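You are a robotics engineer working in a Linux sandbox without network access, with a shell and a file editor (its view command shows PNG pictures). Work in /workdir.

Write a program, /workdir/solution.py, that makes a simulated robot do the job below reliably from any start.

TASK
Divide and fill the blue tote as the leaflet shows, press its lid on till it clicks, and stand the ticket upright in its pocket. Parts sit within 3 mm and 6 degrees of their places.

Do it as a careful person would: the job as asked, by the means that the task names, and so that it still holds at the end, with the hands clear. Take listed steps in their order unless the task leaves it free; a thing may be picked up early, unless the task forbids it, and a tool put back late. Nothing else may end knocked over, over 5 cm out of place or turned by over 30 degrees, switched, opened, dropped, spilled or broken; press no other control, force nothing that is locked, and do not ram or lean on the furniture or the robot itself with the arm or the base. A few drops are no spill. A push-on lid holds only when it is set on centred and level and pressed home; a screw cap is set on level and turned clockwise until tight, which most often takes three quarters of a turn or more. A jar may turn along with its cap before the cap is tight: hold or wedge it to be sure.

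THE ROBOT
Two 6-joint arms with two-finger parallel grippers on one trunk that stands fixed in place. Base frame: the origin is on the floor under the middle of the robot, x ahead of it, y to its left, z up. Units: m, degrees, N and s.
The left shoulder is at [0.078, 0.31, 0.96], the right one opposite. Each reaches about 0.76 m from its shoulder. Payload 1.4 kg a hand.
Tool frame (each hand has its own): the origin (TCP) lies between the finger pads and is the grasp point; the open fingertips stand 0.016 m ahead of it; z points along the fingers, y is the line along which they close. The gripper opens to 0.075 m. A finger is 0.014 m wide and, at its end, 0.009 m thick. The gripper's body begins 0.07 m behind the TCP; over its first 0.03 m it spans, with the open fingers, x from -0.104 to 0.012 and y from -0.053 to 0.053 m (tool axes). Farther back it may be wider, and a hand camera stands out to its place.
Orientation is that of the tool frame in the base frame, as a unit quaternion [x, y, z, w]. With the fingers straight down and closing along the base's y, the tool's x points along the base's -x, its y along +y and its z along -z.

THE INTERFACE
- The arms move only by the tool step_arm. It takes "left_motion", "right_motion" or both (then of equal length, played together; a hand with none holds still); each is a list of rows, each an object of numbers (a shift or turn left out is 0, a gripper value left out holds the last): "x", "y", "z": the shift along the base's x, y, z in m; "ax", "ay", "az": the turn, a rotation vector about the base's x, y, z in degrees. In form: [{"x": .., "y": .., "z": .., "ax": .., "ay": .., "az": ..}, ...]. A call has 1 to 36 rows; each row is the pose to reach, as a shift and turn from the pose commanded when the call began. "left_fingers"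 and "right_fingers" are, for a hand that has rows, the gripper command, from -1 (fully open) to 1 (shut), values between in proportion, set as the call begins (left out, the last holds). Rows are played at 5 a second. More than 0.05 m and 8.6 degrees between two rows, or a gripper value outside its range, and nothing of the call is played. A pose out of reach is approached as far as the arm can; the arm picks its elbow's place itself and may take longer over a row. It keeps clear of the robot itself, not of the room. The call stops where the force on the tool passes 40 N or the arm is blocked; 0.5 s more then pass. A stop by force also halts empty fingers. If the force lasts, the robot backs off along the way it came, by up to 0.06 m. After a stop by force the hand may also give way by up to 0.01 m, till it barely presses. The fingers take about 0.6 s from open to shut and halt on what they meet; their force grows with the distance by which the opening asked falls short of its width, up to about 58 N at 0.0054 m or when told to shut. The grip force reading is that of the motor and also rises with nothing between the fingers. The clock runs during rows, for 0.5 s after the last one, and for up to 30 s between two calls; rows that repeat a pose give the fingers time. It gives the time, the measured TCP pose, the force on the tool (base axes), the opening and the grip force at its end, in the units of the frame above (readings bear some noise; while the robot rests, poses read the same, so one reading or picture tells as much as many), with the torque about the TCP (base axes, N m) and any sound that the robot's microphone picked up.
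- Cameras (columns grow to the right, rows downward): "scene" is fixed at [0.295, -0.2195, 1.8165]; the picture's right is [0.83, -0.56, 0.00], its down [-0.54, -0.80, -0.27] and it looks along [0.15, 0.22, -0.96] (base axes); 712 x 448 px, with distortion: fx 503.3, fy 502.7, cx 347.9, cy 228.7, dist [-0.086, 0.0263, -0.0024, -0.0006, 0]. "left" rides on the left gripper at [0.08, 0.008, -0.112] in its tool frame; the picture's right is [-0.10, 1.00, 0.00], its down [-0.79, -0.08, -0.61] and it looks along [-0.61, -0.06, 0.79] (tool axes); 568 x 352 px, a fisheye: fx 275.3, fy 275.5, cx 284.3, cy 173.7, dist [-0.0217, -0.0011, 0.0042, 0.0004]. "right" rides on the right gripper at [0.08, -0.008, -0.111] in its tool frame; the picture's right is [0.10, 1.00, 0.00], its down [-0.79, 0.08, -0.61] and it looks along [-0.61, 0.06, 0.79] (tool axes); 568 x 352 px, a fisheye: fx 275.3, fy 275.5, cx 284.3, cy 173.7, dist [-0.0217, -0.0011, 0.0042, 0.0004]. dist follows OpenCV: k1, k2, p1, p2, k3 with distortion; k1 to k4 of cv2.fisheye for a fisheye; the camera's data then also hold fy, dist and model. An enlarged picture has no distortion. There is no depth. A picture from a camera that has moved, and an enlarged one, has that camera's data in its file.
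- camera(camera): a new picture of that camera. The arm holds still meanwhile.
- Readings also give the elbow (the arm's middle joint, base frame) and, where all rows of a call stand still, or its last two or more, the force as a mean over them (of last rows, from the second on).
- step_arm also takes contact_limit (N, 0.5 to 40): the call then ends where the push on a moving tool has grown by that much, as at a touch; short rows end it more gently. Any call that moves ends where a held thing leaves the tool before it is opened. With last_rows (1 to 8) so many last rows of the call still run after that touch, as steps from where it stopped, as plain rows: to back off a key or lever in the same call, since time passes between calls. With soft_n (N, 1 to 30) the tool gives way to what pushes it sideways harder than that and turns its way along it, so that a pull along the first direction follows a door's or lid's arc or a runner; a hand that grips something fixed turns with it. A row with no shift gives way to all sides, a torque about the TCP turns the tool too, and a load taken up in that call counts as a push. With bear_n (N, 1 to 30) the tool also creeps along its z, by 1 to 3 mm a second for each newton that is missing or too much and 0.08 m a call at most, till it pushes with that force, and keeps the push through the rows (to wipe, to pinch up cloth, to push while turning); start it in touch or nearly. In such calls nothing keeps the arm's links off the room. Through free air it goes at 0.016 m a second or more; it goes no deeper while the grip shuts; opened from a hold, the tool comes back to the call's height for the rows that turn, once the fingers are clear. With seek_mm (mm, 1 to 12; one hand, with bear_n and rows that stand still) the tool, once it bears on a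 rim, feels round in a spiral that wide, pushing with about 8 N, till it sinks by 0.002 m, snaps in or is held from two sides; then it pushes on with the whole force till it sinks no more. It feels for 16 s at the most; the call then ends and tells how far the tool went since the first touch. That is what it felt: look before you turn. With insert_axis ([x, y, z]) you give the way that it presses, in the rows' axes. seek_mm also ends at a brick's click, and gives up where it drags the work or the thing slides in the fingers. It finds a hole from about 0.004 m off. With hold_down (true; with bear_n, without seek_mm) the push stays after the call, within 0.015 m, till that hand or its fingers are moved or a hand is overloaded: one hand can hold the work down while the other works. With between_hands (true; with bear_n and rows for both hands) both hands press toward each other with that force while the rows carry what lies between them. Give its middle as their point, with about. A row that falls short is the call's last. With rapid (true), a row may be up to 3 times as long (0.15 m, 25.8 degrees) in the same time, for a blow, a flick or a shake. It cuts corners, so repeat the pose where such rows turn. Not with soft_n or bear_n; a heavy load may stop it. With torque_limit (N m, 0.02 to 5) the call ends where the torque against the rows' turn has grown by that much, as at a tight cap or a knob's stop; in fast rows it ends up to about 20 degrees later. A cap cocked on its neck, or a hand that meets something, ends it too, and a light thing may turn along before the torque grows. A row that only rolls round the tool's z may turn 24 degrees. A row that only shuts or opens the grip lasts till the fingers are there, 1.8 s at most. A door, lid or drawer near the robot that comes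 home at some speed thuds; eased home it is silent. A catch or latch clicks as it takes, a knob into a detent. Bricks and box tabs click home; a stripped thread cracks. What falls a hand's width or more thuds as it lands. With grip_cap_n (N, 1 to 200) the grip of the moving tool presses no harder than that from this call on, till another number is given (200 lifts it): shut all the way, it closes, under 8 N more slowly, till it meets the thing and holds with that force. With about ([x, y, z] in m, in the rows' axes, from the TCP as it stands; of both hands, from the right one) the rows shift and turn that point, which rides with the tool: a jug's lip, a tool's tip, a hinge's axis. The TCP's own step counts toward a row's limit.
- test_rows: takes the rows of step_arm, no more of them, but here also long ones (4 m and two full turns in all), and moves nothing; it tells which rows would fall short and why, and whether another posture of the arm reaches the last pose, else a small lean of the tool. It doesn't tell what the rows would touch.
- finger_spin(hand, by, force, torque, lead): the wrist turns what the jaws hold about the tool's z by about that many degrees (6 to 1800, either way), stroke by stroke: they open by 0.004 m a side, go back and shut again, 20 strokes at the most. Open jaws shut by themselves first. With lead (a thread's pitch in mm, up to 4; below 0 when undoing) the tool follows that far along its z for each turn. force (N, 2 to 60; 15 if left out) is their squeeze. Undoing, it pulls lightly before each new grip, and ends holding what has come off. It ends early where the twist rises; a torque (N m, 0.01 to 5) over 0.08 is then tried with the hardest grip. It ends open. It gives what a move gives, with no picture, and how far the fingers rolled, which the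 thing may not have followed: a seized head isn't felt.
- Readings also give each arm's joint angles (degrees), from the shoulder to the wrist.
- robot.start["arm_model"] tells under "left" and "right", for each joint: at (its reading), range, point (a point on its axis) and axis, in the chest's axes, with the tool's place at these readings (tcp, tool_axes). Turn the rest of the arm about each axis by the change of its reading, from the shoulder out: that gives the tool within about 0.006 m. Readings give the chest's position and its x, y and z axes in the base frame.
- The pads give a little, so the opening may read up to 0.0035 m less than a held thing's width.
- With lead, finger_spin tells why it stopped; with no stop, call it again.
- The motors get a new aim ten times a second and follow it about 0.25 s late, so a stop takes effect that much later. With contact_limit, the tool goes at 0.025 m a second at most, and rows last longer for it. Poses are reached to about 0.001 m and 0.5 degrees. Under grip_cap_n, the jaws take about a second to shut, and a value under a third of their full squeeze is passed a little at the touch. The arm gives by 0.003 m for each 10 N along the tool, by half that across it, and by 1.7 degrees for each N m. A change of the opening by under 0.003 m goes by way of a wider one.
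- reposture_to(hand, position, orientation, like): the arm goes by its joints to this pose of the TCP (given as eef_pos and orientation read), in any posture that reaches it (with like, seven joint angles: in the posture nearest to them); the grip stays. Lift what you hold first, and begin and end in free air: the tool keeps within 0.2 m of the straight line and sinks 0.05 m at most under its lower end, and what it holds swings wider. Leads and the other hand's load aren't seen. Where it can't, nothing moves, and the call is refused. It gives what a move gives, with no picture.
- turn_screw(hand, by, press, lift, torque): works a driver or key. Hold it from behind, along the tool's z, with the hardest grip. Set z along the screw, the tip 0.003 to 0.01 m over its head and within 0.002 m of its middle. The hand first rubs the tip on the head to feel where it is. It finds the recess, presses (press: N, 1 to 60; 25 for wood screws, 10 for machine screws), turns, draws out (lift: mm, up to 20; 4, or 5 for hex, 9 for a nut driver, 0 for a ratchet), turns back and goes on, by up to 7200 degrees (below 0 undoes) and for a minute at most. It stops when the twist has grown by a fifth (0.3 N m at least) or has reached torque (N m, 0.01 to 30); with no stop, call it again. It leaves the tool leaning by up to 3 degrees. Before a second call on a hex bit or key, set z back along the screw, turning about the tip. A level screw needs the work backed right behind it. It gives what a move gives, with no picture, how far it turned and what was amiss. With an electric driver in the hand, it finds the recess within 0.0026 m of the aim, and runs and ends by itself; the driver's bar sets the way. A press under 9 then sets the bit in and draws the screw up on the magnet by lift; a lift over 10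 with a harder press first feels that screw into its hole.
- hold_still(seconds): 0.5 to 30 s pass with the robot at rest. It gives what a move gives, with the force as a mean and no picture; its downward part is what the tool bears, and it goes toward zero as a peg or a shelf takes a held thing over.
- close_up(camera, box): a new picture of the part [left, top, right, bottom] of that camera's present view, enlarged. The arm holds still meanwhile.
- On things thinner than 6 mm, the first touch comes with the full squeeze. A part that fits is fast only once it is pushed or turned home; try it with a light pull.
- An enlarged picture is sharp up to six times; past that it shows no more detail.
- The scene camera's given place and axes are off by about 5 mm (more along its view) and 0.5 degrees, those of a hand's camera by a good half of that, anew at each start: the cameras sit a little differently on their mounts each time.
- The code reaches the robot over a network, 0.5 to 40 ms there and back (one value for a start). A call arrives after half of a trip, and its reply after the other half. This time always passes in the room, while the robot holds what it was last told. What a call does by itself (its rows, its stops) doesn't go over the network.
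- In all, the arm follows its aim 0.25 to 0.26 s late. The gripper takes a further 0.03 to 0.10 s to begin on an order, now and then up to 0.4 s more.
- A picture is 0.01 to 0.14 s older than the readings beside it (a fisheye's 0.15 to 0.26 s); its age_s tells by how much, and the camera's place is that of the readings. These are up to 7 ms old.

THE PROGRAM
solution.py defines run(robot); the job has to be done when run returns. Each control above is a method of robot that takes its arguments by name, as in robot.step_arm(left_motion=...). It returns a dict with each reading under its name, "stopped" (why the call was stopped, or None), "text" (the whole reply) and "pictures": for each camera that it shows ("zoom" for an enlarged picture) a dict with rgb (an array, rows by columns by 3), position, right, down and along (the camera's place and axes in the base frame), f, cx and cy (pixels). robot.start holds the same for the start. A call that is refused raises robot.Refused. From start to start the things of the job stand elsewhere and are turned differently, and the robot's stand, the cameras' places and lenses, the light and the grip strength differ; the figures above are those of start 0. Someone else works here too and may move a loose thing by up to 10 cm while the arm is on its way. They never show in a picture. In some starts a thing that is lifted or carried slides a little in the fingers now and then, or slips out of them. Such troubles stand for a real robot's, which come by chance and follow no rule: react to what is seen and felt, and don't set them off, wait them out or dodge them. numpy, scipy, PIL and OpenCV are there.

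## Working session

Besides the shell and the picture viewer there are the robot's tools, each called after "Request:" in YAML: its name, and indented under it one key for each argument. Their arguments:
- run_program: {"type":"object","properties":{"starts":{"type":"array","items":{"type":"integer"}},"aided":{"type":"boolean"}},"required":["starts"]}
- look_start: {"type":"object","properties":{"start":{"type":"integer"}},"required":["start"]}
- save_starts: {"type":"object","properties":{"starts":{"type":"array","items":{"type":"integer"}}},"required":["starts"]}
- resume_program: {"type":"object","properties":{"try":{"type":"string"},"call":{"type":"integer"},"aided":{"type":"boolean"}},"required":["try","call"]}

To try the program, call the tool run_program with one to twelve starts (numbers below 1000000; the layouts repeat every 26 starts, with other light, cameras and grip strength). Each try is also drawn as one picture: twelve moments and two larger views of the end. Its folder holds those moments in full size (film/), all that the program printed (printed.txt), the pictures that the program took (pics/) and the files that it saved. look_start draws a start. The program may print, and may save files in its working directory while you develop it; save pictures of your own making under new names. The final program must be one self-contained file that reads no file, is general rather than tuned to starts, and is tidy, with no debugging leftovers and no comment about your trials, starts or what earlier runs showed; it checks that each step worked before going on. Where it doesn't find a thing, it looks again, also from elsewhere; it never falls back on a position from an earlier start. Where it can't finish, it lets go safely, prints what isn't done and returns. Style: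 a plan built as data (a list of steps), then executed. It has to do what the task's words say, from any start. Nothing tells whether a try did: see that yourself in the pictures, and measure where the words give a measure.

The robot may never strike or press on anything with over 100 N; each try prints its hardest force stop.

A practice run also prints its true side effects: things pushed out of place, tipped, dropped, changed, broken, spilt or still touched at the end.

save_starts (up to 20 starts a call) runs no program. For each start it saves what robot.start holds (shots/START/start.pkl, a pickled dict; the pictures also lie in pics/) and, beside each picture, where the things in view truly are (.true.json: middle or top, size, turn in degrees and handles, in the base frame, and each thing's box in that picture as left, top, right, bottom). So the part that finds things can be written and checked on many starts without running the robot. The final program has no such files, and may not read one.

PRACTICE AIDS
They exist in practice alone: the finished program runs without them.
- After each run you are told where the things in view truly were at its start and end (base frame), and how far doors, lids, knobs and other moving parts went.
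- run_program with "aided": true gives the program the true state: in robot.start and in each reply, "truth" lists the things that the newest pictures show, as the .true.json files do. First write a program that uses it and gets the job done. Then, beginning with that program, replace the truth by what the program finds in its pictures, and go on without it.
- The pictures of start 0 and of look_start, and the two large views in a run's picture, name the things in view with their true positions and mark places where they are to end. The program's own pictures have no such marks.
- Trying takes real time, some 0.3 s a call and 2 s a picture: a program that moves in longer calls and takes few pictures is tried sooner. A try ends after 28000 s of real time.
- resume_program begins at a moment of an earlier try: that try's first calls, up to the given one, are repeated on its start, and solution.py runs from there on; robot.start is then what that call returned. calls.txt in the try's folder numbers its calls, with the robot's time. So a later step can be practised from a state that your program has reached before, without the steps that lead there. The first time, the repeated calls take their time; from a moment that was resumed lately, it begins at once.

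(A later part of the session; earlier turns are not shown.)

```bash
cd /workdir/dev; ls; wc -l src/*; cat build.sh; cat src/a_head* src/b_geom* src/c_shapes*
```

```text
006_start18.pkl
006_start2.pkl
009_start14.pkl
a.py
a2.py
a3.py
a4.py
a5.py
a6.py
b1.py
build.sh
cases.py
core.py
d1.py
d2.py
devtail.py
dv.py
e1.py
ed.py
k0.py
lay.py
leaf.py
lint.py
mont.py
p1.py
p2.py
p3.py
p4.py
p5.py
plot.py
r1.py
r2.py
r3.py
r4.py
r5.py
r6.py
r7.py
r8.py
r9.py
rp.py
s1.py
s2.py
src
src_v1
src_v2
src_v3
src_v4
t1.py
t10.py
t11.py
t12.py
t13.py
t14.py
t15.py
t16.py
t17.py
t2.py
t3.py
t4.py
t5.py
t6.py
t7.py
t8.py
t9.py
toteviews.pkl
v0.py
x1.py
x10.py
x11.py
x12.py
x13.py
x14.py
x15.py
x2.py
x3.py
x4.py
x5.py
x6.py
x7.py
x8.py
x9.py
xa.py
xbase.py
   14 src/a_head.py
   93 src/b_geom.py
  152 src/c_shapes.py
  232 src/d_vision.py
  168 src/e_arm.py
   71 src/f_world.py
  140 src/g_scene.py
   74 src/h_plan.py
  285 src/i_work.py
  202 src/j_job.py
   37 src/k_run.py
 1468 total
cd /workdir; if [ -z "$1" ]; then cat dev/src/[a-y]_*.py > solution.py; else cat dev/src/[a-y]_*.py dev/devtail.py dev/$1 > solution.py; fi; python3 -c "import ast;ast.parse(open('solution.py').read())"; wc -l solution.py
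"""Divide and fill the blue tote, press its lid on and stand the ticket in its pocket.

Lengths are in millimetres and angles in degrees; poses are 4x4 matrices.
"""
import contextlib
import functools
import itertools

import cv2
import numpy as np
from scipy.optimize import least_squares
from scipy.spatial.transform import Rotation


# ---------------------------------------------------------------- poses and kinematics

def shift(x=0.0, y=0.0, z=0.0):
    pose = np.eye(4)
    pose[:3, 3] = x, y, z
    return pose


def twist(vector):
    """The pose of a shift and a rotation vector."""
    pose = shift(*vector[:3])
    pose[:3, :3] = cv2.Rodrigues(np.radians(np.array(vector[3:], float)))[0]
    return pose


def untwist(pose):
    return np.r_[pose[:3, 3], Rotation.from_matrix(pose[:3, :3]).as_rotvec(degrees=True)]


def turn(axis, angle):
    i, j = {"x": (1, 2), "y": (2, 0), "z": (0, 1)}[axis]
    pose = np.eye(4)
    pose[i, i] = pose[j, j] = np.cos(np.radians(angle))
    pose[j, i] = np.sin(np.radians(angle))
    pose[i, j] = -pose[j, i]
    return pose


def inverse(pose):
    result = np.eye(4)
    result[:3, :3] = pose[:3, :3].T
    result[:3, 3] = -pose[:3, :3].T @ pose[:3, 3]
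    return result


def place(pose, points):
    return np.asarray(points, float) @ pose[:3, :3].T + pose[:3, 3]


def bearing(vector):
    return np.degrees(np.arctan2(vector[1], vector[0]))


def wrap(angle):
    return (angle + 180) % 360 - 180


def tilt_of(pose):
    return np.degrees(np.arccos(np.clip(pose[2, 2], -1, 1)))


def standing(x, y, z, yaw=0.0):
    return shift(x, y, z) @ turn("z", yaw)


def pointing(heading, tilt=0.0, lean=0.0):
    """Fingers down, the camera looking along `heading`; `tilt` raises the fingers that way."""
    return turn("z", heading) @ turn("y", -tilt) @ turn("x", lean) @ turn("y", 180)


UPPER_ARM, FOREARM, ELBOW_BEND, WRIST, HAND, HAND_OFFSET, SHOULDER = 264, 252.24, 13.76, 74, 166, 44.6, 20
JOINT_LOW = np.array([-148, -15, 34, -88, 2, -118])
JOINT_HIGH = np.array([173, 118, 150, 88, 178, 118])


def arm_base(sign):
    return np.array([60.0, 300.0 * sign, 960.0])


def forward(sign, q):
    """The tool's pose at six joint angles; sign is 1 for the left arm and -1 for the right."""
    return (shift(*arm_base(sign)) @ turn("z", -sign * q[0]) @ shift(SHOULDER)
            @ turn("y", q[1]) @ shift(z=UPPER_ARM) @ turn("y", q[2] - ELBOW_BEND) @ shift(z=FOREARM)
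            @ turn("y", q[3] + ELBOW_BEND) @ shift(z=WRIST) @ turn("x", sign * (90 - q[4]))
            @ turn("z", -sign * q[5]) @ shift(HAND_OFFSET, 0, HAND))


def backward(sign, pose):
    """The joint angles for a pose; the elbow is straight where the pose is too far away."""
    wrist = place(pose, [-HAND_OFFSET, 0, -HAND]) - arm_base(sign)
    swing = bearing(wrist)
    hand = turn("z", -swing) @ pose
    pitch = np.degrees(np.arctan2(hand[0, 2], hand[2, 2])) % 360
    yaw = -np.degrees(np.arcsin(np.clip(hand[1, 2], -1, 1)))
    roll = bearing((turn("x", -yaw) @ turn("y", -pitch) @ hand)[:, 0])
    out = np.hypot(*wrist[:2]) - SHOULDER - WRIST * np.sin(np.radians(pitch))
    up = wrist[2] - WRIST * np.cos(np.radians(pitch))
    bend = np.arccos(np.clip((out**2 + up**2 - UPPER_ARM**2 - FOREARM**2) / (2 * UPPER_ARM * FOREARM), -1, 1))
    lift = np.degrees(np.arctan2(out, up) - np.arctan2(FOREARM * np.sin(bend), UPPER_ARM + FOREARM * np.cos(bend)))
    elbow = np.degrees(bend) + ELBOW_BEND
    return np.array([-sign * swing, lift, elbow, pitch - lift - elbow, 90 - sign * yaw, -sign * roll])


# ---------------------------------------------------------------- the things' shapes

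TABLE, MAT = 740.0, 743.0


class Blocks:
    """A body of boxes (x0, x1, y0, y1, z0, z1) with rounded edges; the first box holds its top face."""

    def __init__(self, name, colour, boxes, bevel, corner=1.5):
        self.name, self.colour, self.bevel = name, colour, bevel
        boxes = np.array(boxes, float)
        self.low, self.high = boxes[:, 0::2], boxes[:, 1::2]
        self.height = self.high[0, 2]
        samples = []
        for low, high in zip(self.low, self.high):
            for axis, side1, side2 in itertools.product(range(3), (-1, 1), (-1, 1)):
                along, normal1, normal2 = np.roll(np.eye(3), -axis, 0) * [[1], [side1], [side2]]
                middle = (low + high + (high - low) * (normal1 + normal2)) / 2
                half = (high - low)[axis] / 2 - corner
                for step in np.linspace(-half, half, max(0, int(half) + 1)):
                    point = middle + along * step
                    beside = point + 0.1 * np.array([normal1 + normal2, normal1 - normal2, normal2 - normal1])
                    if self.distance(beside).min() > 0:
                        samples.append([point, along, normal1, normal2])
        self.edges = np.array(samples).transpose(1, 0, 2)

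    def distance(self, points):
        outside = np.maximum(self.low - points[:, None], points[:, None] - self.high)
        return (np.linalg.norm(np.maximum(outside, 0), axis=2) + np.minimum(outside.max(2), 0)).min(1)

    def hides(self, eye, points):
        ray = (eye - points)[:, None] + 1e-9
        near, far = (self.low - points[:, None]) / ray, (self.high - points[:, None]) / ray
        enter, leave = np.minimum(near, far).max(2), np.maximum(near, far).min(2)
        return ((leave > np.maximum(enter, 0)) & (enter < 1)).any(1)

    def outline(self, eye):
        """Points of the contour as seen from `eye`, with its direction and its outward direction."""
        points, along, normal1, normal2 = self.edges
        sight = eye - points
        outward = np.cross(along, sight)
        outward *= (np.sign((outward * (normal1 + normal2)).sum(1)) / np.linalg.norm(outward, axis=1))[:, None]
        keep = ((sight * normal1).sum(1) > 0) != ((sight * normal2).sum(1) > 0)
        keep[keep] = ~self.hides(eye, (points + 0.2 * (normal1 + normal2))[keep])
        return (points + self.bevel * (outward - normal1 - normal2))[keep], along[keep], outward[keep]

    def top_edge(self, every=5):
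        """Points on the edge of the top face, with their outward directions."""
        points, along, normal1, normal2 = self.edges
        keep = (points[:, 2] == self.height) & (normal1[:, 2] + normal2[:, 2] > 0) & (along[:, 2] == 0)
        return points[keep][::every], (normal1 + normal2)[keep][::every] * [1, 1, 0]


class Comb(Blocks):
    """A slotted block, known by the edges of its top face alone."""

    def outline(self, eye):
        points, outward = self.top_edge(2)
        return points, np.cross([0, 0, 1], outward), outward


class Tube:
    """An open tube that stands on its origin."""
    height = 60.0

    def __init__(self, name, colour, radius, wall):
        self.name, self.colour, self.radius, self.wall = name, colour, radius, wall
        angles = np.radians(np.arange(0, 360, 7.5))
        self.spokes = np.c_[np.cos(angles), np.sin(angles), 0 * angles]
        self.toppled = shift(-30, 0, radius) @ turn("y", 90)

    def distance(self, points):
        outside = np.c_[np.hypot(*points[:, :2].T) - self.radius, abs(points[:, 2] - 30) - 30]
        return np.linalg.norm(np.maximum(outside, 0), axis=1) + np.minimum(outside.max(1), 0)

    def hides(self, eye, points):
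        ray = eye - points
        ends = np.sort((np.array([[0.0], [self.height]]) - points[:, 2]) / (ray[:, 2] + 1e-9), axis=0).clip(0, 1)
        nearest = (-(points * ray)[:, :2].sum(1) / ((ray[:, :2] ** 2).sum(1) + 1e-9)).clip(*ends)
        return (ends[1] > ends[0]) & (np.hypot(*(points + ray * nearest[:, None])[:, :2].T) < self.radius)

    def outline(self, eye):
        rim, normals = self.top_edge(1)
        near = self.spokes[self.spokes @ eye > self.radius * 1.2]
        points, outward = [], []
        for z, up in (0, -1), (self.height, 1):
            facing = (eye[2] - z) * up > 0
            points.append((rim * [1, 1, 0] if facing else near * self.radius) + [0, 0, z])
            outward.append(normals if facing else near + [0, 0, up])
        for side in (-1, 1):
            angle = np.radians(bearing(eye)) + side * np.arccos(min(1, self.radius / np.hypot(*eye[:2])))
            spoke = np.tile([np.cos(angle), np.sin(angle), 0], (24, 1))
            points.append(spoke * self.radius + np.outer(np.linspace(3, 57, 24), [0, 0, 1]))
            outward.append(spoke)
        points, outward = np.vstack(points), np.vstack(outward)
        along = np.cross([0, 0, 1], outward)
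        along[-48:] = 0, 0, 1
        return points, along, outward

    def top_edge(self, every=2):
        spokes = self.spokes[::every]
        points = np.vstack([spokes * self.radius, spokes * (self.radius - self.wall)])
        return points + [0, 0, self.height], np.vstack([spokes, -spokes])


def slotted(name, colour, half, slots, low, high):
    """A divider, 3 thick and 38 high, with two slots from `low` to `high`."""
    ends = [-half] + [slot + side for slot in slots for side in (-1.85, 1.85)] + [half]
    tabs = [(x0, x1, -1.5, 1.5, 0, 38) for x0, x1 in zip(ends[::2], ends[1::2])]
    spine = (-half, half, -1.5, 1.5) + ((high, 38) if high < 38 else (0, low))
    return Blocks(name, colour, tabs + [spine], 0.5, 2.5)


POCKET = [(-37, 37, -62.5, -57.5, 0, 22), (-37, -33, -68, -57.5, 0, 22), (33, 37, -68, -57.5, 0, 22),
          (-37, -27, -68, -65.5, 0, 22), (27, 37, -68, -65.5, 0, 22), (-37, 37, -68, -65.5, 0, 8),
          (-37, 37, -68, -57.5, 0, 4)]
TOTE = Blocks("tote", "blue", [(-66, 66, -57.5, -54.5, 0, 44), (-66, 66, 54.5, 57.5, 0, 44), (-66, -63, -57.5, 57.5, 0, 44),
                               (63, 66, -57.5, 57.5, 0, 44), (-66, 66, -57.5, 57.5, 0, 4)] + POCKET, 0.85)
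LID = Blocks("lid", "blue", [(-69.5, 69.5, -61, 61, 0, 32.2), (-32, 32, -6, 6, 32.2, 54)], 1.2)
CLOSED = Blocks("closed tote", "blue", [(-69.5, 69.5, -61, 61, 38, 70.2), (-32, 32, -6, 6, 70.2, 92),
                                        (-66, 66, -57.5, 57.5, 0, 38)] + POCKET, 1.1)
FILLED = Blocks("filled tote", "blue", [(-76, 76, -68, 68, 0, 64)], 0)
LONG = slotted("long divider", "grey", 62.5, (-21.5, 21.5), 19, 38)
SHORT = slotted("short divider", "yellow", 54, (-24, 13), 0, 19)
TICKET = Blocks("ticket", "paper", [(-32, 32, -0.5, 0.5, 0, 44)], 0.1)
TEETH = [-92] + [slot + side for slot in range(-76, 77, 38) for side in (-1.6, 1.6)] + [92]
RACK = Comb("rack", "wood", [(-40, 40, y0, y1, -6, 11.5) for y0, y1 in zip(TEETH[::2], TEETH[1::2])], 0)
SLEEVE = Tube("red sleeve", "red", 18, 3.0)
FERRULE = Tube("chrome ferrule", "chrome", 15, 2.5)
SPACER = Tube("black tube", "black", 12.5, 2.5)


def hand_pieces(width, tip=0):
    """The corners of the hand's convex pieces in the tool frame, with fingers at least `tip` thick."""
    sections = [(16, -6, 2), (-10, -35, 6.5), (-25, -55, 12), (-62, -104, 25)]
    pieces = []
    for side, pair in itertools.product((-1, 1), zip(sections, sections[1:])):
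        pieces.append([(x, side * (width / 2 + y), z) for z, back, thick in pair
                       for x in (6, back) for y in (0, max(thick, tip))])
    pieces.append([(x, y, z) for z in (-62, -100) for x in (12, -104) for y in (-53, 53)])
    return np.array(pieces, float)


@functools.cache
def hand_points(width):
    """Points all over the hand and its camera, in the tool frame."""
    camera = [(x, y, z) for x, z in ((93, -104), (109, -124), (73, -121), (90, -140)) for y in (-26, 26)]
    ramps = [np.linspace([1, 0], [0, 1], count) for count in (6, 7, 3)]
    weights = np.einsum("ai,bj,ck->abcijk", *ramps).reshape(-1, 8)
    return np.vstack([weights @ piece for piece in list(hand_pieces(width, 9)) + [camera]])
```

```bash
cd /workdir/dev; cat src/d_vision* src/e_arm*
```

```text
# ---------------------------------------------------------------- finding things in pictures

def ramp(value, low, high):
    return np.clip((value - low) / (high - low), 0, 1)


def likeness(colour, rgb):
    """How well each pixel suits a thing of that colour, from 0 to 1."""
    red, green, blue = np.moveaxis(rgb, -1, 0)
    bright = np.maximum(np.maximum(red, green), blue)
    scale = bright + 15
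    if colour == "blue":
        return ramp((blue - np.maximum(red, green)) / scale, 0.15, 0.35)
    if colour == "red":
        return ramp((red - np.maximum(green, blue)) / scale, 0.25, 0.45)
    if colour == "yellow":
        return ramp((np.minimum(red, green) - blue) / scale, 0.3, 0.45)
    if colour == "wood":
        return ramp((red - blue) / scale, 0.12, 0.22) * ramp((green - blue) / scale, 0.5, 0.4) * ramp(bright, 30, 90)
    plain = ramp((bright - np.minimum(np.minimum(red, green), blue)) / scale, 0.35, 0.2)
    if colour == "grey":
        return plain * ramp((blue - red) / scale, -0.18, -0.06) * ramp(bright, 45, 75)
    if colour == "paper":
        return np.maximum(likeness("grey", rgb), ramp((green - np.maximum(red, blue)) / scale, 0.05, 0.2))
    if colour == "black":
        return plain * ramp(bright, 140, 95)
    return np.ones_like(bright)


def edge_strength(step, inside, outside):
    """How much a colour step looks like the border of a thing whose colour lies inside."""
    return step / (step + 10) * inside * (1 - 0.4 * outside)


def peaks(totals, grid, floor, yaws, count):
    """The standing poses with the highest totals, given for each yaw and grid point."""
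    best, found = totals.max(0), []
    while len(found) < count and best.max() > 0.25:
        index = np.unravel_index(best.argmax(), best.shape)
        found.append(standing(*grid[index][:2], floor, yaws[totals[:, index[0], index[1]].argmax()]))
        best[np.linalg.norm(grid - grid[index], axis=2) < 20] = 0
    return found


class View:
    """An enlarged picture of a hand camera, with the part that the hands leave free."""

    def __init__(self, picture, arm, hands):
        self.arm, self.q = arm, arm.q
        self.focal, self.centre = picture["f"], np.array([picture["cx"], picture["cy"]])
        self.rgb = cv2.GaussianBlur(picture["rgb"].astype(np.float32), (0, 0), 0.8)
        self.free = np.zeros(self.rgb.shape[:2], np.uint8)
        self.free[4:-4, 4:-4] = 1
        for hand in hands:
            for piece in hand_pieces(hand.width):
                pixels, depth = self.project(place(hand.pose, piece))
                if depth.min() > 5:
                    hull = cv2.convexHull(pixels.clip(-1e4, 1e4).astype(np.int32))
                    cv2.fillConvexPoly(self.free, hull, 0)
                    cv2.polylines(self.free, [hull], True, 0, int(4 * self.focal / max(depth.mean(), 120)) + 1)

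    @property
    def eye(self):
        return self.arm.eye_at(self.q)

    def project(self, points):
        local = place(inverse(self.eye), points)
        return self.centre + self.focal * local[..., :2] / np.maximum(local[..., 2:], 1), local[..., 2]

    def sample(self, image, pixels, mode=cv2.INTER_LINEAR):
        return cv2.remap(image, pixels.astype(np.float32), None, mode)

    def shows(self, points):
        pixels, depth = self.project(points)
        free = self.sample(self.free, pixels.reshape(-1, *pixels.shape[-2:]), cv2.INTER_NEAREST)
        return (depth > 20) & (free.reshape(depth.shape) > 0)

    def lattice(self, area, height, cell):
        """A level grid of points over as much of an area as the view shows."""
        def grid(low, high, step):
            return np.stack(np.meshgrid(*map(np.arange, low, high, (step, step)), height), -1)[:, :, 0]

        rough = grid(*area, 15).reshape(-1, 3)
        rough = rough[self.shows(rough), :2] if self.shows(rough).any() else rough[:1, :2]
        return grid(rough.min(0) - 15, rough.max(0) + 15, cell)

    def search(self, group, floor, area, yaws, cell, count):
        """Likely standing poses of a group within `area`, from the edge of its top face."""
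        height = group[0][0].height
        group = [(shape, pose) for shape, pose in group if abs(shape.height - height) < 8]
        grid = self.lattice(area, floor + height, cell)
        seen = self.shows(grid)
        plan = self.sample(self.rgb, self.project(grid)[0])
        directions = [np.array([np.cos(a), np.sin(a)]) for a in np.arange(16) * np.pi / 8]
        slack = np.ones((3, 3) if len(yaws) > 1 else (1, 1), np.uint8)

        def moved(image, by):
            return cv2.warpAffine(image, np.float32([[1, 0, -by[0]], [0, 1, -by[1]]]), image.shape[1::-1],
                                  borderMode=cv2.BORDER_REPLICATE)

        steps = [np.linalg.norm(moved(plan, way) - moved(plan, -way), axis=2) for way in directions[:8]]
        evidence = {}
        for colour in {shape.colour for shape, _ in group}:
            like = likeness(colour, plan)
            for k, way in enumerate(directions):
                strength = edge_strength(steps[k % 8], moved(like, -way), moved(like, way))
                evidence[colour, k] = np.pad(cv2.dilate(np.where(seen, strength, np.float32(0.15)), slack), 100)
        totals = np.zeros((len(yaws),) + seen.shape, np.float32)
        rows, columns = seen.shape
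        for total, yaw in zip(totals, yaws):
            used = 0
            for shape, pose in group:
                pose = turn("z", yaw) @ pose
                points, normals = shape.top_edge()
                for point, normal in zip(place(pose, points), normals @ pose[:3, :3].T):
                    column, row = np.round(point[:2] / cell).astype(int) + 100
                    total += evidence[shape.colour, round(bearing(normal) / 22.5) % 16][row:row + rows, column:column + columns]
                used += len(points)
            total /= used
        return peaks(totals, grid, floor, yaws, count)

    def search_toppled(self, tube, floor, area, count):
        """Likely places of a tube on its side, from the two lines and two arcs that bound it."""
        grid, yaws = self.lattice(area, floor + tube.radius, 3), np.arange(0, 180, 12)
        sight = self.eye[:3, 3] - grid
        totals = np.zeros((len(yaws),) + grid.shape[:2], np.float32)
        for total, yaw in zip(totals, yaws):
            axis = turn("z", yaw)[:3, 0]
            side = np.cross(axis, sight)
            side /= np.linalg.norm(side, axis=2, keepdims=True)
            front = np.cross(side, axis) * np.sign(sight @ axis)[..., None]
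            border = [(along * axis + sign * tube.radius * side, sign * side) for along in (-20, 0, 20) for sign in (-1, 1)]
            for end, (across, bulge) in itertools.product((-1, 1), ((-0.5, 0.87), (0.5, 0.87))):
                spoke = across * side - end * bulge * front
                border.append((30 * end * axis + tube.radius * spoke, 0.6 * (end * axis + spoke)))
            for point, outward in border:
                inside, outside = (self.sample(self.rgb, self.project(grid + point + way * outward)[0]) for way in (-2.2, 2.2))
                strength = edge_strength(np.linalg.norm(inside - outside, axis=2) / 2, *likeness(tube.colour, np.stack([inside, outside])))
                total += np.where(self.shows(grid + point), strength, 0.15) / len(border)
        return peaks(totals, grid, floor, yaws, count)

    def contour(self, group, pose, others):
        """The visible contour of a group: pixels, normals, colours and how the pose moves them."""
        eye = self.eye[:3, 3]
        bodies = [(shape, pose @ offset) for shape, offset in group] + list(others)
        parts, colours = [], []
        for index, (shape, at) in enumerate(bodies[:len(group)]):
            points, along, outward = shape.outline(place(inverse(at), eye))
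            points, along, outward = place(at, points), along @ at[:3, :3].T, outward @ at[:3, :3].T
            keep = self.shows(points) if len(points) else np.zeros(0, bool)
            for other, there in bodies[:index] + bodies[index + 1:]:
                local = inverse(there)
                keep[keep] = ~other.hides(place(local, eye), place(local, points[keep]))
            parts.append(np.stack([points, along, outward])[:, keep])
            colours += [shape.colour] * keep.sum()
        points, along, outward = np.concatenate(parts, axis=1)
        pixels, depth = self.project(points)
        tangent = self.project(points + 0.1 * along)[0] - pixels
        normal = tangent[:, ::-1] * [1, -1] / (np.linalg.norm(tangent, axis=1, keepdims=True) + 1e-12)
        normal *= np.sign(((self.project(points + 0.1 * outward)[0] - pixels) * normal).sum(1))[:, None]
        local = place(inverse(pose), points)
        slope = np.stack([((self.project(place(pose @ twist(step), local))[0] - pixels) * normal).sum(1) / 0.01
                          for step in 0.01 * np.eye(6)], 1)
        return pixels, normal, np.array(colours), slope, depth

    def edges(self, pixels, normal, colours, reach):
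        """The strongest edges along each normal: their offsets in pixels and their strengths."""
        offsets = np.arange(-reach - 3, reach + 4)
        line = pixels[:, None] + offsets[None, :, None] * normal[:, None]
        across = (normal[:, ::-1] * [1, -1])[:, None]
        rgb = sum(self.sample(self.rgb, line + k * across) for k in (-1.5, 0, 1.5)) / 3
        like = np.zeros(rgb.shape[:2], np.float32)
        for colour in set(colours):
            like[colours == colour] = likeness(colour, rgb[colours == colour])
        step = np.linalg.norm(rgb[:, 2:] - rgb[:, :-2], axis=2)
        before, peak, after = step[:, 1:-3], step[:, 2:-2], step[:, 3:-1]
        strength = edge_strength(peak, np.maximum(like[:, 1:-5], like[:, 2:-4]), like[:, 5:-1])
        strength *= (peak >= before) & (peak > after) & (self.sample(self.free, line[:, 3:-3], cv2.INTER_NEAREST) > 0)
        exact = offsets[3:-3] + 0.5 * (before - after) / np.minimum(before - 2 * peak + after, -1e-6)
        best = np.argsort(-strength, axis=1)[:, :6]
        return np.take_along_axis(exact, best, 1), np.take_along_axis(strength, best, 1)

    def fit(self, group, guess, spread, others=()):
        """Match a group's contour to the picture, from a guess with the given standard deviations."""
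        random = np.random.default_rng(0)
        pose, prior = guess, np.diag(1 / np.square(np.array(spread, float)))
        scatter = np.linalg.inv(prior)
        for stage in range(4):
            pixels, normal, colours, slope, depth = self.contour(group, pose, others)
            if len(pixels) < 20:
                return Match(guess, prior, 0.0, len(pixels))
            blur = np.sqrt(((slope @ scatter) * slope).sum(1))
            offsets, strengths = self.edges(pixels, normal, colours, int(np.clip(2.5 * np.percentile(blur, 90), 4, 90)))
            away = untwist(inverse(guess) @ pose)
            change = np.zeros(6)
            if stage < 2:
                some = slice(None, None, len(pixels) // 150 + 1)
                for _ in range(3):
                    width = np.maximum(0.4 * np.sqrt(((slope[some] @ scatter) * slope[some]).sum(1)), 1.2)[:, None]
                    trials = np.vstack([change, random.multivariate_normal(change, scatter, 400)])
                    miss = ((trials @ slope[some].T)[..., None] - offsets[some]) / width
                    merit = (strengths[some] / (1 + miss**2)).max(2).mean(1)
                    merit -= 0.004 * (((trials + away) @ prior) * (trials + away)).sum(1)
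                    elite = trials[np.argsort(-merit)[:12]]
                    scatter = 0.2 * scatter + 0.6 * np.cov(elite.T)
                    change = elite[:3].mean(0)
            unit = np.maximum(0.25 * self.focal / depth, 0.8)
            for width in (3, 2, 1.5, 1, 1) if stage else ():
                miss = offsets - (slope @ change)[:, None]
                merit = strengths / (1 + (miss / (width * unit[:, None]))**2)**2
                pick = np.arange(len(pixels)), merit.argmax(1)
                weight = merit[pick] / (1.5 * unit)**2
                information = slope.T @ (weight[:, None] * slope) + prior
                change += np.linalg.solve(information, slope.T @ (weight * miss[pick]) - prior @ (away + change))
            pose = pose @ twist(change)
            if stage:
                scatter = 9 * np.linalg.inv(information)
        return Match(pose, information, float(np.minimum(merit[pick] / 0.4, 1).mean()), len(pixels))


class Match:
    """A fitted pose, its information matrix, and the share of its contour points that lie on edges."""

    def __init__(self, pose, information, score, points):
        self.pose, self.information, self.score, self.points = pose, information, score, points
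        self.merit = score * points / (points + 100)

    def flipped(self):
        signs = np.array([-1, -1, 1, -1, -1, 1])
        return Match(self.pose @ turn("z", 180), self.information * np.outer(signs, signs), self.score, self.points)


# ---------------------------------------------------------------- moving the arms

OPEN, FULL_FORCE = 75.0, 200
ROW_SHIFT, ROW_TURN = 42.0, 7.5
RUN_UP = np.array([1.5, 0, 2.0, 0, 2.0, 2.5])
SLACK = np.array([0, 1.1, 1.1, 0.9, 0, 0])


class Trouble(Exception):
    """A step didn't go as it should."""


class Arm:
    """One arm. Its poses are those that the camera calibration takes for the true ones."""

    def __init__(self, robot, side):
        self.robot, self.side, self.sign = robot, side, 1 if side == "left" else -1
        self.lens = robot.start["pictures"][side]
        self.offset, self.heard = np.zeros(6), ""
        self.read(robot.start)
        self.aim = forward(self.sign, self.q)
        camera = shift(*1000 * np.array(self.lens["position"]))
        camera[:3, :3] = Rotation.from_matrix(np.transpose([self.lens[k] for k in ("right", "down", "along")])).as_matrix()
        tool = shift(*1000 * np.array(robot.start[side + "_eef_pos"]))
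        tool[:3, :3] = Rotation.from_quat(robot.start[side + "_orientation"]).as_matrix()
        self.mount = self.nominal_mount = inverse(tool) @ camera
        self.target = self.pose

    def read(self, reply):
        self.reply, self.q = reply, np.delete(reply[self.side + "_joint angles"], 2)
        self.heard += str(reply.get("heard", ""))
        self.width = 1000 * reply[self.side + "_width"]

    @property
    def pose(self):
        return forward(self.sign, self.q + self.offset)

    def eye_at(self, q):
        return forward(self.sign, q + self.offset) @ self.mount

    def joints(self, pose):
        return backward(self.sign, pose) - self.offset

    def margin(self, pose):
        """How many degrees the nearest joint stays from the end of its range."""
        q = self.joints(pose)
        return min((q - JOINT_LOW).min(), (JOINT_HIGH - q).min())

    def radial(self, point):
        return bearing(point[:3] - arm_base(self.sign))

    def within_reach(self, pose):
        """The pose, drawn towards the shoulder as far as the elbow needs."""
        way = turn("z", self.radial(pose[:, 3]))[:3, 0]
        for _ in range(100):
            q = self.joints(pose)
            if q[2] < JOINT_LOW[2]:
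                pose = shift(*-3 * way) @ pose
            elif q[3] > JOINT_HIGH[3] - 2:
                pose = shift(*-2 * way[:2], -2) @ pose
            else:
                break
        return pose

    def play(self, path, width=None, **options):
        """Send a list of joint positions as rows; tell whether they were all played."""
        poses = [forward(self.sign, q) for start, end in zip([backward(self.sign, self.aim)] + path, path)
                 for q in self.rows_to(start, end, ROW_SHIFT + 5)]
        if width is not None:
            options[self.side + "_fingers"] = float(np.clip(1 - 2 * width / OPEN, -1, 1))
        for first in range(0, len(poses), 20):
            rows = [dict(zip(("x", "y", "z", "ax", "ay", "az"),
                             map(float, np.r_[(pose - self.aim)[:3, 3] / 1000, untwist(pose @ inverse(self.aim))[3:]])))
                    for pose in poses[first:first + 20]]
            self.read(self.robot.step_arm(**{self.side + "_motion": rows}, **options))
            self.aim = poses[first + len(rows) - 1]
            if self.reply["stopped"] or "commanded pose now" in self.reply["text"]:
                self.aim, self.target = forward(self.sign, self.q), self.pose
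                if self.reply["stopped"]:
                    raise Trouble(f"the {self.side} arm stopped: {self.reply['stopped']}")
                return False
        return True

    def rows_to(self, start, end, step=ROW_SHIFT):
        """Joint positions from `start` to `end`, evenly spaced, the height changing evenly too."""
        heights = forward(self.sign, start)[2, 3], forward(self.sign, end)[2, 3]
        for count in itertools.count(1):
            poses = [forward(self.sign, q) for q in np.linspace(start, end, count + 1)]
            moves = np.array([untwist(inverse(a) @ b) for a, b in zip(poses, poses[1:])])
            if np.linalg.norm(moves[:, :3], axis=1).max() <= step and np.linalg.norm(moves[:, 3:], axis=1).max() <= ROW_TURN:
                break
        return [backward(self.sign, shift(z=max(0, z - pose[2, 3])) @ pose)
                for pose, z in zip(poses, np.linspace(*heights, count + 1))][1:-1] + [end]

    def move(self, *poses, step=ROW_SHIFT, rest=0, **options):
        """Go through the poses, pausing for a row at each corner and for `rest` rows at the end."""
        path = [backward(self.sign, self.aim)]
        for pose in poses:
            path += self.rows_to(path[-1], self.joints(pose), step)
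            path.append(path[-1])
        self.target = poses[-1]
        return self.play(path[1:-1] + path[-1:] * rest, **options)

    def settle(self, pose, rise=30, **options):
        """Come down on a pose with every joint running its usual way, so that friction repeats."""
        end, above = self.joints(pose), self.joints(self.within_reach(shift(z=rise) @ pose))
        above[1] = min(above[1], end[1] - 2.3)
        outside = np.maximum(above - RUN_UP * np.where(end - above > -0.3, 1, -1), JOINT_LOW - 2)
        path = [backward(self.sign, self.aim)]
        if self.target[2, 3] < pose[2, 3] + rise - 5:
            lifted = self.within_reach(shift(z=pose[2, 3] + rise - self.target[2, 3]) @ self.target)
            path += self.rows_to(path[-1], self.joints(lifted))
            path.append(path[-1])
        path += self.rows_to(path[-1], outside) + [outside, (outside + above) / 2, above]
        path += self.rows_to(above, end, 11) + [end, end]
        self.target = pose
        if self.play(path[1:], **options) and np.linalg.norm((self.pose - pose)[:3, 3]) < 25:
            note("miss", self.q - end, end - above)
            miss = untwist(inverse(self.aim) @ forward(self.sign, self.q))
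            trust = np.clip(abs(miss) / [3, 3, 3, 1.2, 1.2, 1.2], 0.3, 0.8)
            self.aim = self.aim @ twist(trust * miss)

    def drag(self, pose):
        """Go to a pose against friction, adding to each joint's aim what it still falls short by."""
        end, extra = self.joints(pose), np.zeros(6)
        self.move(pose, step=5, rest=2)
        for _ in range(4):
            extra = np.clip(extra + 0.8 * (end - self.q), -6, 6)
            self.play([end + extra] * 3)

    def lift(self, height, **options):
        """Rise straight up: the joints first take up their slack, so that they all start together."""
        start = self.joints(self.target)
        self.target = self.within_reach(shift(z=height) @ self.target)
        low = self.joints(self.within_reach(shift(z=min(height, 25)) @ forward(self.sign, start + self.offset)))
        slack = SLACK * np.clip((low - start) / 0.5, -1, 1)
        path = [start] + self.rows_to(start, low, 9) + self.rows_to(low, self.joints(self.target), 25)
        return self.play([backward(self.sign, self.aim)] + [q + slack for q in path + path[-1:]], **options)

    def pressing(self, pose, depth):
        """The joint positions that make the springy arm push straight down at a pose."""
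        q = self.joints(pose)
        lever = np.array([forward(self.sign, q + step)[2, 3] - forward(self.sign, q)[2, 3] for step in np.eye(6)])
        return q - depth * lever / (lever @ lever)

    def grip(self, width, force=FULL_FORCE):
        """Move the fingers; the jolt of their meeting a thing can stop the call, which is then repeated."""
        for _ in range(2):
            with contextlib.suppress(Trouble):
                return self.play([backward(self.sign, self.aim)] * (3 if force == FULL_FORCE else 7), width, grip_cap_n=force)
        raise Trouble(f"the {self.side} fingers are hindered")

    def photograph(self, points):
        """An enlarged picture that holds the given points, as far as the camera sees them."""
        local = place(inverse(self.eye_at(self.q)), points)
        off_axis = np.hypot(local[:, 0], local[:, 1]) + 1e-9
        pixels = local[:, :2] * (self.lens["f"] * np.arctan2(off_axis, local[:, 2]) / off_axis)[:, None]
        pixels += self.lens["cx"], self.lens["cy"]
        low, high = pixels.min(0).clip([60, 0], [440, 190]), pixels.max(0).clip([120, 60], [508, 260])
        box = [int(v) for v in np.r_[low, np.maximum(high, low + 60)]]
        return self.robot.close_up(camera=self.side, box=box)["pictures"]["zoom"]

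    def viewpoint(self, point, distance, heading, tilt, lean=0.0):
        """The tool pose from which the camera sees a point well clear of the fingers."""
        pose = pointing(heading, tilt, lean)
        return shift(*(point[:3] - place(pose @ self.mount, distance * np.array([0, -0.29, 0.96])))) @ pose
```

```bash
cd /workdir/dev; cat src/f_world* src/g_scene* src/h_plan*
```

```text
# ---------------------------------------------------------------- what stands where

class Thing:
    """A thing that stands by itself, or is fixed to a base: the rack, the tote or an arm."""

    def __init__(self, shape, pose, base=None):
        self.shape, self.name = shape, shape.name
        self.in_place, self.tries = False, 0
        self.put(pose, base)

    def put(self, pose, base=None):
        self.base, self.local = base, pose if base is None else inverse(base.pose) @ pose

    @property
    def pose(self):
        return self.local if self.base is None else self.base.pose @ self.local

    @property
    def position(self):
        return self.pose[:3, 3]


def alone(shape):
    return [(shape, np.eye(4))]


def levelled(pose, floor):
    return standing(*pose[:2, 3], floor, bearing(pose[:, 0]))


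def apart(first, second):
    return np.hypot(*(first - second)[:2, 3])


def clearance(points, bodies):
    """The least distance between some points and some (shape, pose) pairs."""
    return min((shape.distance(place(inverse(pose), points)).min() for shape, pose in bodies), default=np.inf)


def calibrate(sightings):
    """Set the arms' joint offsets and camera mounts so that the sightings agree and stand level.

    A sighting is a view, the match found in it, the thing seen and the height it stands on.
    """
    arms = list({view.arm: 0 for view, _, _, _ in sightings})
    floors = {thing: floor for _, _, thing, floor in sightings}
    starts = {thing: levelled(thing.pose, floor) for thing, floor in floors.items()}
    play = np.array([0.25, 0.12, 0.12, 0.12, 0.15, 0.15])
    seen = []
    for view, match, thing, _ in sightings:
        relative = inverse(view.eye) @ match.pose
        sway = np.transpose([untwist(inverse(match.pose) @ view.arm.eye_at(view.q + step) @ relative) for step in np.diag(play)])
        noise = 4 * np.linalg.inv(match.information) + sway @ sway.T + np.diag([0.3, 0.3, 0.3, 0.1, 0.1, 0.1])**2
        seen.append((view, relative, thing, np.linalg.inv(np.linalg.cholesky(noise))))
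    spread = np.r_[np.tile([1.5] * 6 + [2.0] * 3 + [0.3] * 3, len(arms)),
                   np.ravel([[50, 50, 1.5, 0.8, 0.8, 20] if thing.shape is TOTE else [50, 50, 0.3, 0.1, 0.1, 20] for thing in starts])]

    def residuals(scaled):
        values = (scaled * spread).reshape(-1, 6)
        for arm, offset, mount in zip(arms, values[0::2], values[1::2]):
            arm.offset, arm.mount = offset, arm.nominal_mount @ twist(mount)
        poses = {thing: start @ twist(value) for (thing, start), value in zip(starts.items(), values[2 * len(arms):])}
        errors = [weight @ untwist(inverse(poses[thing]) @ view.eye @ relative) for view, relative, thing, weight in seen]
        for thing, pose in poses.items():
            thing.put(pose)
        return np.concatenate([error / (1 + error @ error / 25)**0.25 for error in errors] + [scaled])

    errors = residuals(least_squares(residuals, np.zeros(len(spread)), max_nfev=15).x)
    note("chi", np.linalg.norm(errors[:6 * len(seen)].reshape(-1, 6), axis=1), [arm.offset for arm in arms])


AREA = np.array([[180.0, -520.0], [860.0, 580.0]])
ROUGH, NEAR, CLOSE = (5, 5, 10, 2.5, 2.5, 3), (6, 6, 4, 1, 1, 3), (2, 2, 2, 0.7, 0.7, 1)
RACK_FLOOR = TABLE + 6
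RACKED = [(SHORT, 38), (SHORT, 76), (LONG, -38), (LONG, 0), (TICKET, -76)]
TUBES, PLATES = (SLEEVE, FERRULE, SPACER), (LONG, SHORT, TICKET)
ALL_ROUND = (0, 0, 290), (60, 15, 290), (0, 38, 320), (-60, 15, 290)


def around(point, size, height=30):
    return point[:3] + np.array(list(itertools.product((-size, size), (-size, size), (0, height))))


class Scene:
    """The two arms and what they have seen of the things on the table."""

    def __init__(self, robot):
        self.left, self.right = self.arms = Arm(robot, "left"), Arm(robot, "right")
        self.tote = self.lid = self.rack = self.tote_home = self.rack_home = None
        self.things = []
        self.lanes = itertools.cycle((200, 130, 270))

    def view(self, arm, points):
        return View(arm.photograph(points), arm, self.arms)

    def group(self, thing):
        """The shapes by which a thing is found, the one that gives the top face first."""
        parts = [(part.shape, part.local) for part in self.things if part.base is thing and thing is self.rack]
        return parts + alone(thing.shape) if len(parts) > 2 else alone(thing.shape) + parts

    def others(self, thing):
        return [(other.shape, other.pose) for other in self.things
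                if other is not thing and not (thing is self.rack and other.base is thing)]

    def park(self, arm):
        parked = shift(280, 380 * arm.sign, 1010) @ pointing(0)
        if apart(arm.target, parked) > 1:
            arm.move(arm.within_reach(shift(z=max(0, 930 - arm.target[2, 3])) @ arm.target), parked)

    def call(self, arm):
        """Make room for an arm."""
        self.park(self.right if arm is self.left else self.left)

    def sweep(self):
        """Pictures of the whole table from above, each time from other places."""
        views, sideways = [], next(self.lanes)
        for arm, (x, z, tilt, near, far) in itertools.product(self.arms, ((240, 1125, 2, 230, 520), (270, 1190, 22, 430, 800))):
            self.call(arm)
            pose = pointing(0, tilt)
            pose = shift(*np.array([x, sideways * arm.sign, z]) - (pose @ arm.mount)[:3, 3]) @ pose
            arm.settle(arm.within_reach(pose), rise=5, width=0)
            for sides in (-80, 260), (170, 520):
                views.append(self.view(arm, list(itertools.product((near, far), np.multiply(sides, arm.sign), [770]))))
        return views

    def circle(self, arm, point, sides, size=95):
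        """Pictures of a point from several sides, each given as a swing, a tilt and a distance; more slanted if it is far."""
        views = []
        self.call(arm)
        for swing, tilt, distance in sides:
            poses = [arm.viewpoint(point, distance + 2 * more, arm.radial(point) + swing, tilt + more) for more in range(0, 40, 5)]
            for pose in poses + [arm.within_reach(poses[0])]:
                if arm.margin(pose) >= 0 and pose[2, 3] > 880 and np.hypot(*(pose[:3, 3] - arm_base(arm.sign))[:2]) > 170:
                    arm.settle(pose, rise=15, width=0)
                    views.append(self.view(arm, around(point, size)))
                    break
        return views

    def spot(self, views, group, floor, area=AREA, others=()):
        """Every place where the views may show a group, as (view, match), the best first."""
        (shape, offset), found = group[0], []
        spread = (3, 3, 4, 1.5, 1.5, 5) if shape in TUBES else ROUGH
        for view in views:
            if tilt_of(offset) > 45:
                poses = view.search_toppled(shape, floor, area, 6)
            elif shape in TUBES:
                poses = view.search(group, floor, area, [0], 1.5, 5)
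            else:
                poses = view.search(group, floor, area, np.arange(0, 360 if shape in PLATES else 180, 5), 2.5, 2)
            for pose, flip in itertools.product(poses, (0, 180) if shape in (TOTE, CLOSED, RACK) else (0,)):
                found.append((view, view.fit(group, pose @ turn("z", flip), spread, others)))
        return sorted((pair for pair in found if pair[1].score > 0.4), key=lambda pair: -pair[1].merit)

    def confirm(self, views, thing, floor):
        """The sightings of the tote or the lid, turned the way that most of the views favour."""
        found = self.spot(views, alone(thing.shape), floor, thing.position[:2] + [[-120], [120]], self.others(thing))
        found = [(view, match) for view, match in found
                 if match.score > 0.72 and match.points > 200 and apart(match.pose, thing.pose) < 50]
        if not found:
            raise Trouble(f"the {thing.name} isn't seen clearly")
        folds = 1 if thing.shape is TOTE else 2

        def turned(match, lead):
            return wrap(bearing(match.pose[:, 0]) - bearing(lead.pose[:, 0]))

        best = max(([(view, match) for view, match in found if abs(wrap(folds * turned(match, lead))) < 10 * folds]
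                    for _, lead in found), key=lambda agreeing: sum(match.score for _, match in agreeing))
        thing.put(best[0][1].pose)
        return [(view, match.flipped() if abs(turned(match, best[0][1])) > 90 else match, thing, floor) for view, match in best]

    def note_tubes(self, views):
        """Take the standing tubes from the views, forgetting those noted before."""
        self.things = [thing for thing in self.things if thing.shape not in TUBES or thing.base]
        bodies = self.others(None)
        found = [(match.merit + 0.1 * (shape is SLEEVE), shape, view, match) for shape in TUBES
                 for view, match in self.spot(views, alone(shape), TABLE, AREA, bodies)
                 if match.points > 110 and clearance([match.pose[:3, 3] + [0, 0, 10]], bodies) > 8]
        found.sort(key=lambda entry: -entry[0])
        while found:
            same = [entry for entry in found if apart(entry[3].pose, found[0][3].pose) < 28]
            found = [entry for entry in found if entry not in same]
            shape = max(TUBES, key=lambda shape: sum(merit**3 for merit, kind, _, _ in same if kind is shape))
            if sum(thing.shape is shape for thing in self.things) < 3:
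                poses = [match.pose for _, kind, _, match in same if kind is shape]
                self.things.append(Thing(shape, standing(*np.median(poses, 0)[:2, 3], TABLE)))

    def survey(self):
        """Find every thing, and calibrate the arms on the tote and the lid."""
        views = self.sweep()
        pairs = [(tote, lid) for (_, tote), (_, lid) in itertools.product(
            self.spot(views, alone(TOTE), MAT), self.spot(views, alone(LID), TABLE)) if apart(tote.pose, lid.pose) > 115]
        if not pairs:
            raise Trouble("the tote and its lid aren't in sight")
        tote, lid = max(pairs, key=lambda pair: pair[0].merit + pair[1].merit)
        self.tote, self.lid = self.things = [Thing(TOTE, levelled(tote.pose, MAT)), Thing(LID, levelled(lid.pose, TABLE))]
        close = []
        for arm in self.right, self.left:
            close += self.circle(arm, self.lid.position, [(0, 25, 300)]) + self.circle(arm, self.tote.position, ALL_ROUND)
        calibrate(self.confirm(views + close, self.tote, MAT) + self.confirm(views + close, self.lid, TABLE))
        racks = self.spot(views, [(shape, shift(y=y)) for shape, y in RACKED] + alone(RACK), RACK_FLOOR, AREA, self.others(None))
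        if not racks:
            raise Trouble("the rack with the dividers isn't in sight")
        self.rack = Thing(RACK, levelled(racks[0][1].pose, RACK_FLOOR))
        self.things += [self.rack] + [Thing(shape, self.rack.pose @ shift(y=y), self.rack) for shape, y in RACKED]
        self.tote_home, self.rack_home = self.tote.pose, self.rack.pose
        self.note_tubes(views)
        for _ in range(2):
            if sum(thing.shape in TUBES for thing in self.things) < 9:
                note("FEW", [thing.name for thing in self.things])
                views += self.sweep()
                self.note_tubes(views)


# ---------------------------------------------------------------- choosing grips

RESERVE = 8


class Hold:
    """Where the tool sits on a thing, how wide the thing is there, how far the fingers open and how hard they shut."""

    def __init__(self, pose, width, opening, cost=0.0, force=FULL_FORCE):
        self.pose, self.width, self.opening, self.cost, self.force = pose, width, opening, cost, force


def tip_at(x, y, z, heading, tilt):
    """The tool pose that puts the middle of the fingertips at a point."""
    return shift(x, y, z) @ pointing(heading, tilt) @ shift(z=-16)


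def holds(shape, toppled=False):
    """The ways to hold a thing; those of a toppled tube lean enough to stand it up."""
    if shape in TUBES:
        tilts = (-52, -45, 52, 58) if toppled else range(22, 60, 6)
        return [Hold(tip_at(6.5 * sine, 0, 46 + 3 * abs(sine), 0, tilt), 2 * shape.radius, 2 * shape.radius + 22, abs(tilt - 22) / 25, 16)
                for tilt, sine in zip(tilts, np.sin(np.radians(tilts)))]
    if shape is LID:
        return [Hold(tip_at(0, 0, 40, heading, tilt), width, min(width + 22, OPEN), cost + abs(tilt - 28) / 25)
                for heading, width, cost in ((90, 64, 0), (0, 12, 2)) for tilt in range(22, 56, 6)]
    if shape is TOTE:
        return [Hold(shift(x, y) @ turn("z", heading + flip) @ tip_at(-6, 0, 30, 0, 0), 4.6, 24)
                for x, y, heading in ((0, 56, 0), (64.5, -5.5, 90), (-64.5, -5.5, 90)) for flip in (0, 180)]
    if shape is TICKET:
        return [Hold(tip_at(0, 3, 29, 90, 0), 64, OPEN)]
    middle, depth = (0, 15) if shape is LONG else (-5.5, 12)
    return [Hold(shift(middle) @ turn("z", flip) @ tip_at(-7 + tilt / 5, 0, shape.height - depth, 0, tilt),
                 3, 24, abs(tilt - 10) / 25) for flip in (0, 180) for tilt in range(-20, 50, 10)]


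def symmetries(shape):
    return [turn("z", angle) for angle in range(0, 360, 15 if shape in TUBES else 180 if shape in (LONG, LID, TICKET) else 360)]


class Grip:
    """A way of taking a thing to a goal."""

    def __init__(self, cost, arm, thing, hold, start, end):
        self.cost, self.arm, self.thing, self.hold, self.start, self.end = cost, arm, thing, hold, start, end

    def is_firm(self):
        """Whether the opening suits the thing, the pads giving a little."""
        return max(self.hold.width - 4, 0.7) < self.arm.width < self.hold.width + 2


def effort(arm, pose, width, obstacles, reserve=0):
    """How awkward a tool pose is: infinite where it touches something or leaves less reach than `reserve`."""
    beyond = place(turn("z", arm.radial(pose[:, 3])), [reserve, 0, 20])
    margin = min(arm.margin(pose), arm.margin(shift(*beyond) @ pose)) - reserve / 4
    if margin < 0 or abs(pose[2, 1]) > 0.2:
        return np.inf
    points = place(pose, hand_points(width))
    points = points[points[:, 2] < 830]
    room = min(14, points[:, 2].min() - TABLE, clearance(points, [(shape, at) for shape, at in obstacles if apart(at, pose) < 260]))
    return 6 / (margin + 4) + 16 / (room + 3) + abs(arm.joints(pose)[5]) / 150 if room > 0.8 else np.inf


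def best_grip(arms, thing, goal, obstacles, reserve=0):
    """The easiest way for one of the arms to take a thing to a goal."""
    grips, ends, toppled = [], symmetries(thing.shape), tilt_of(thing.pose) > 45
    starts = ends + [way @ shift(z=thing.shape.height) @ turn("x", 180) for way in ends if toppled]
    for arm, hold in itertools.product(arms, holds(thing.shape, toppled)):
        picks = [effort(arm, thing.pose @ way @ hold.pose, hold.opening, obstacles, reserve) for way in starts]
        puts = [effort(arm, goal @ way @ hold.pose, hold.width + 3, obstacles) for way in ends] if min(picks) < np.inf else picks
        grips.append(Grip(hold.cost + min(picks) + min(puts), arm, thing, hold, starts[np.argmin(picks)], ends[np.argmin(puts)]))
    return min(grips, key=lambda grip: grip.cost)
```

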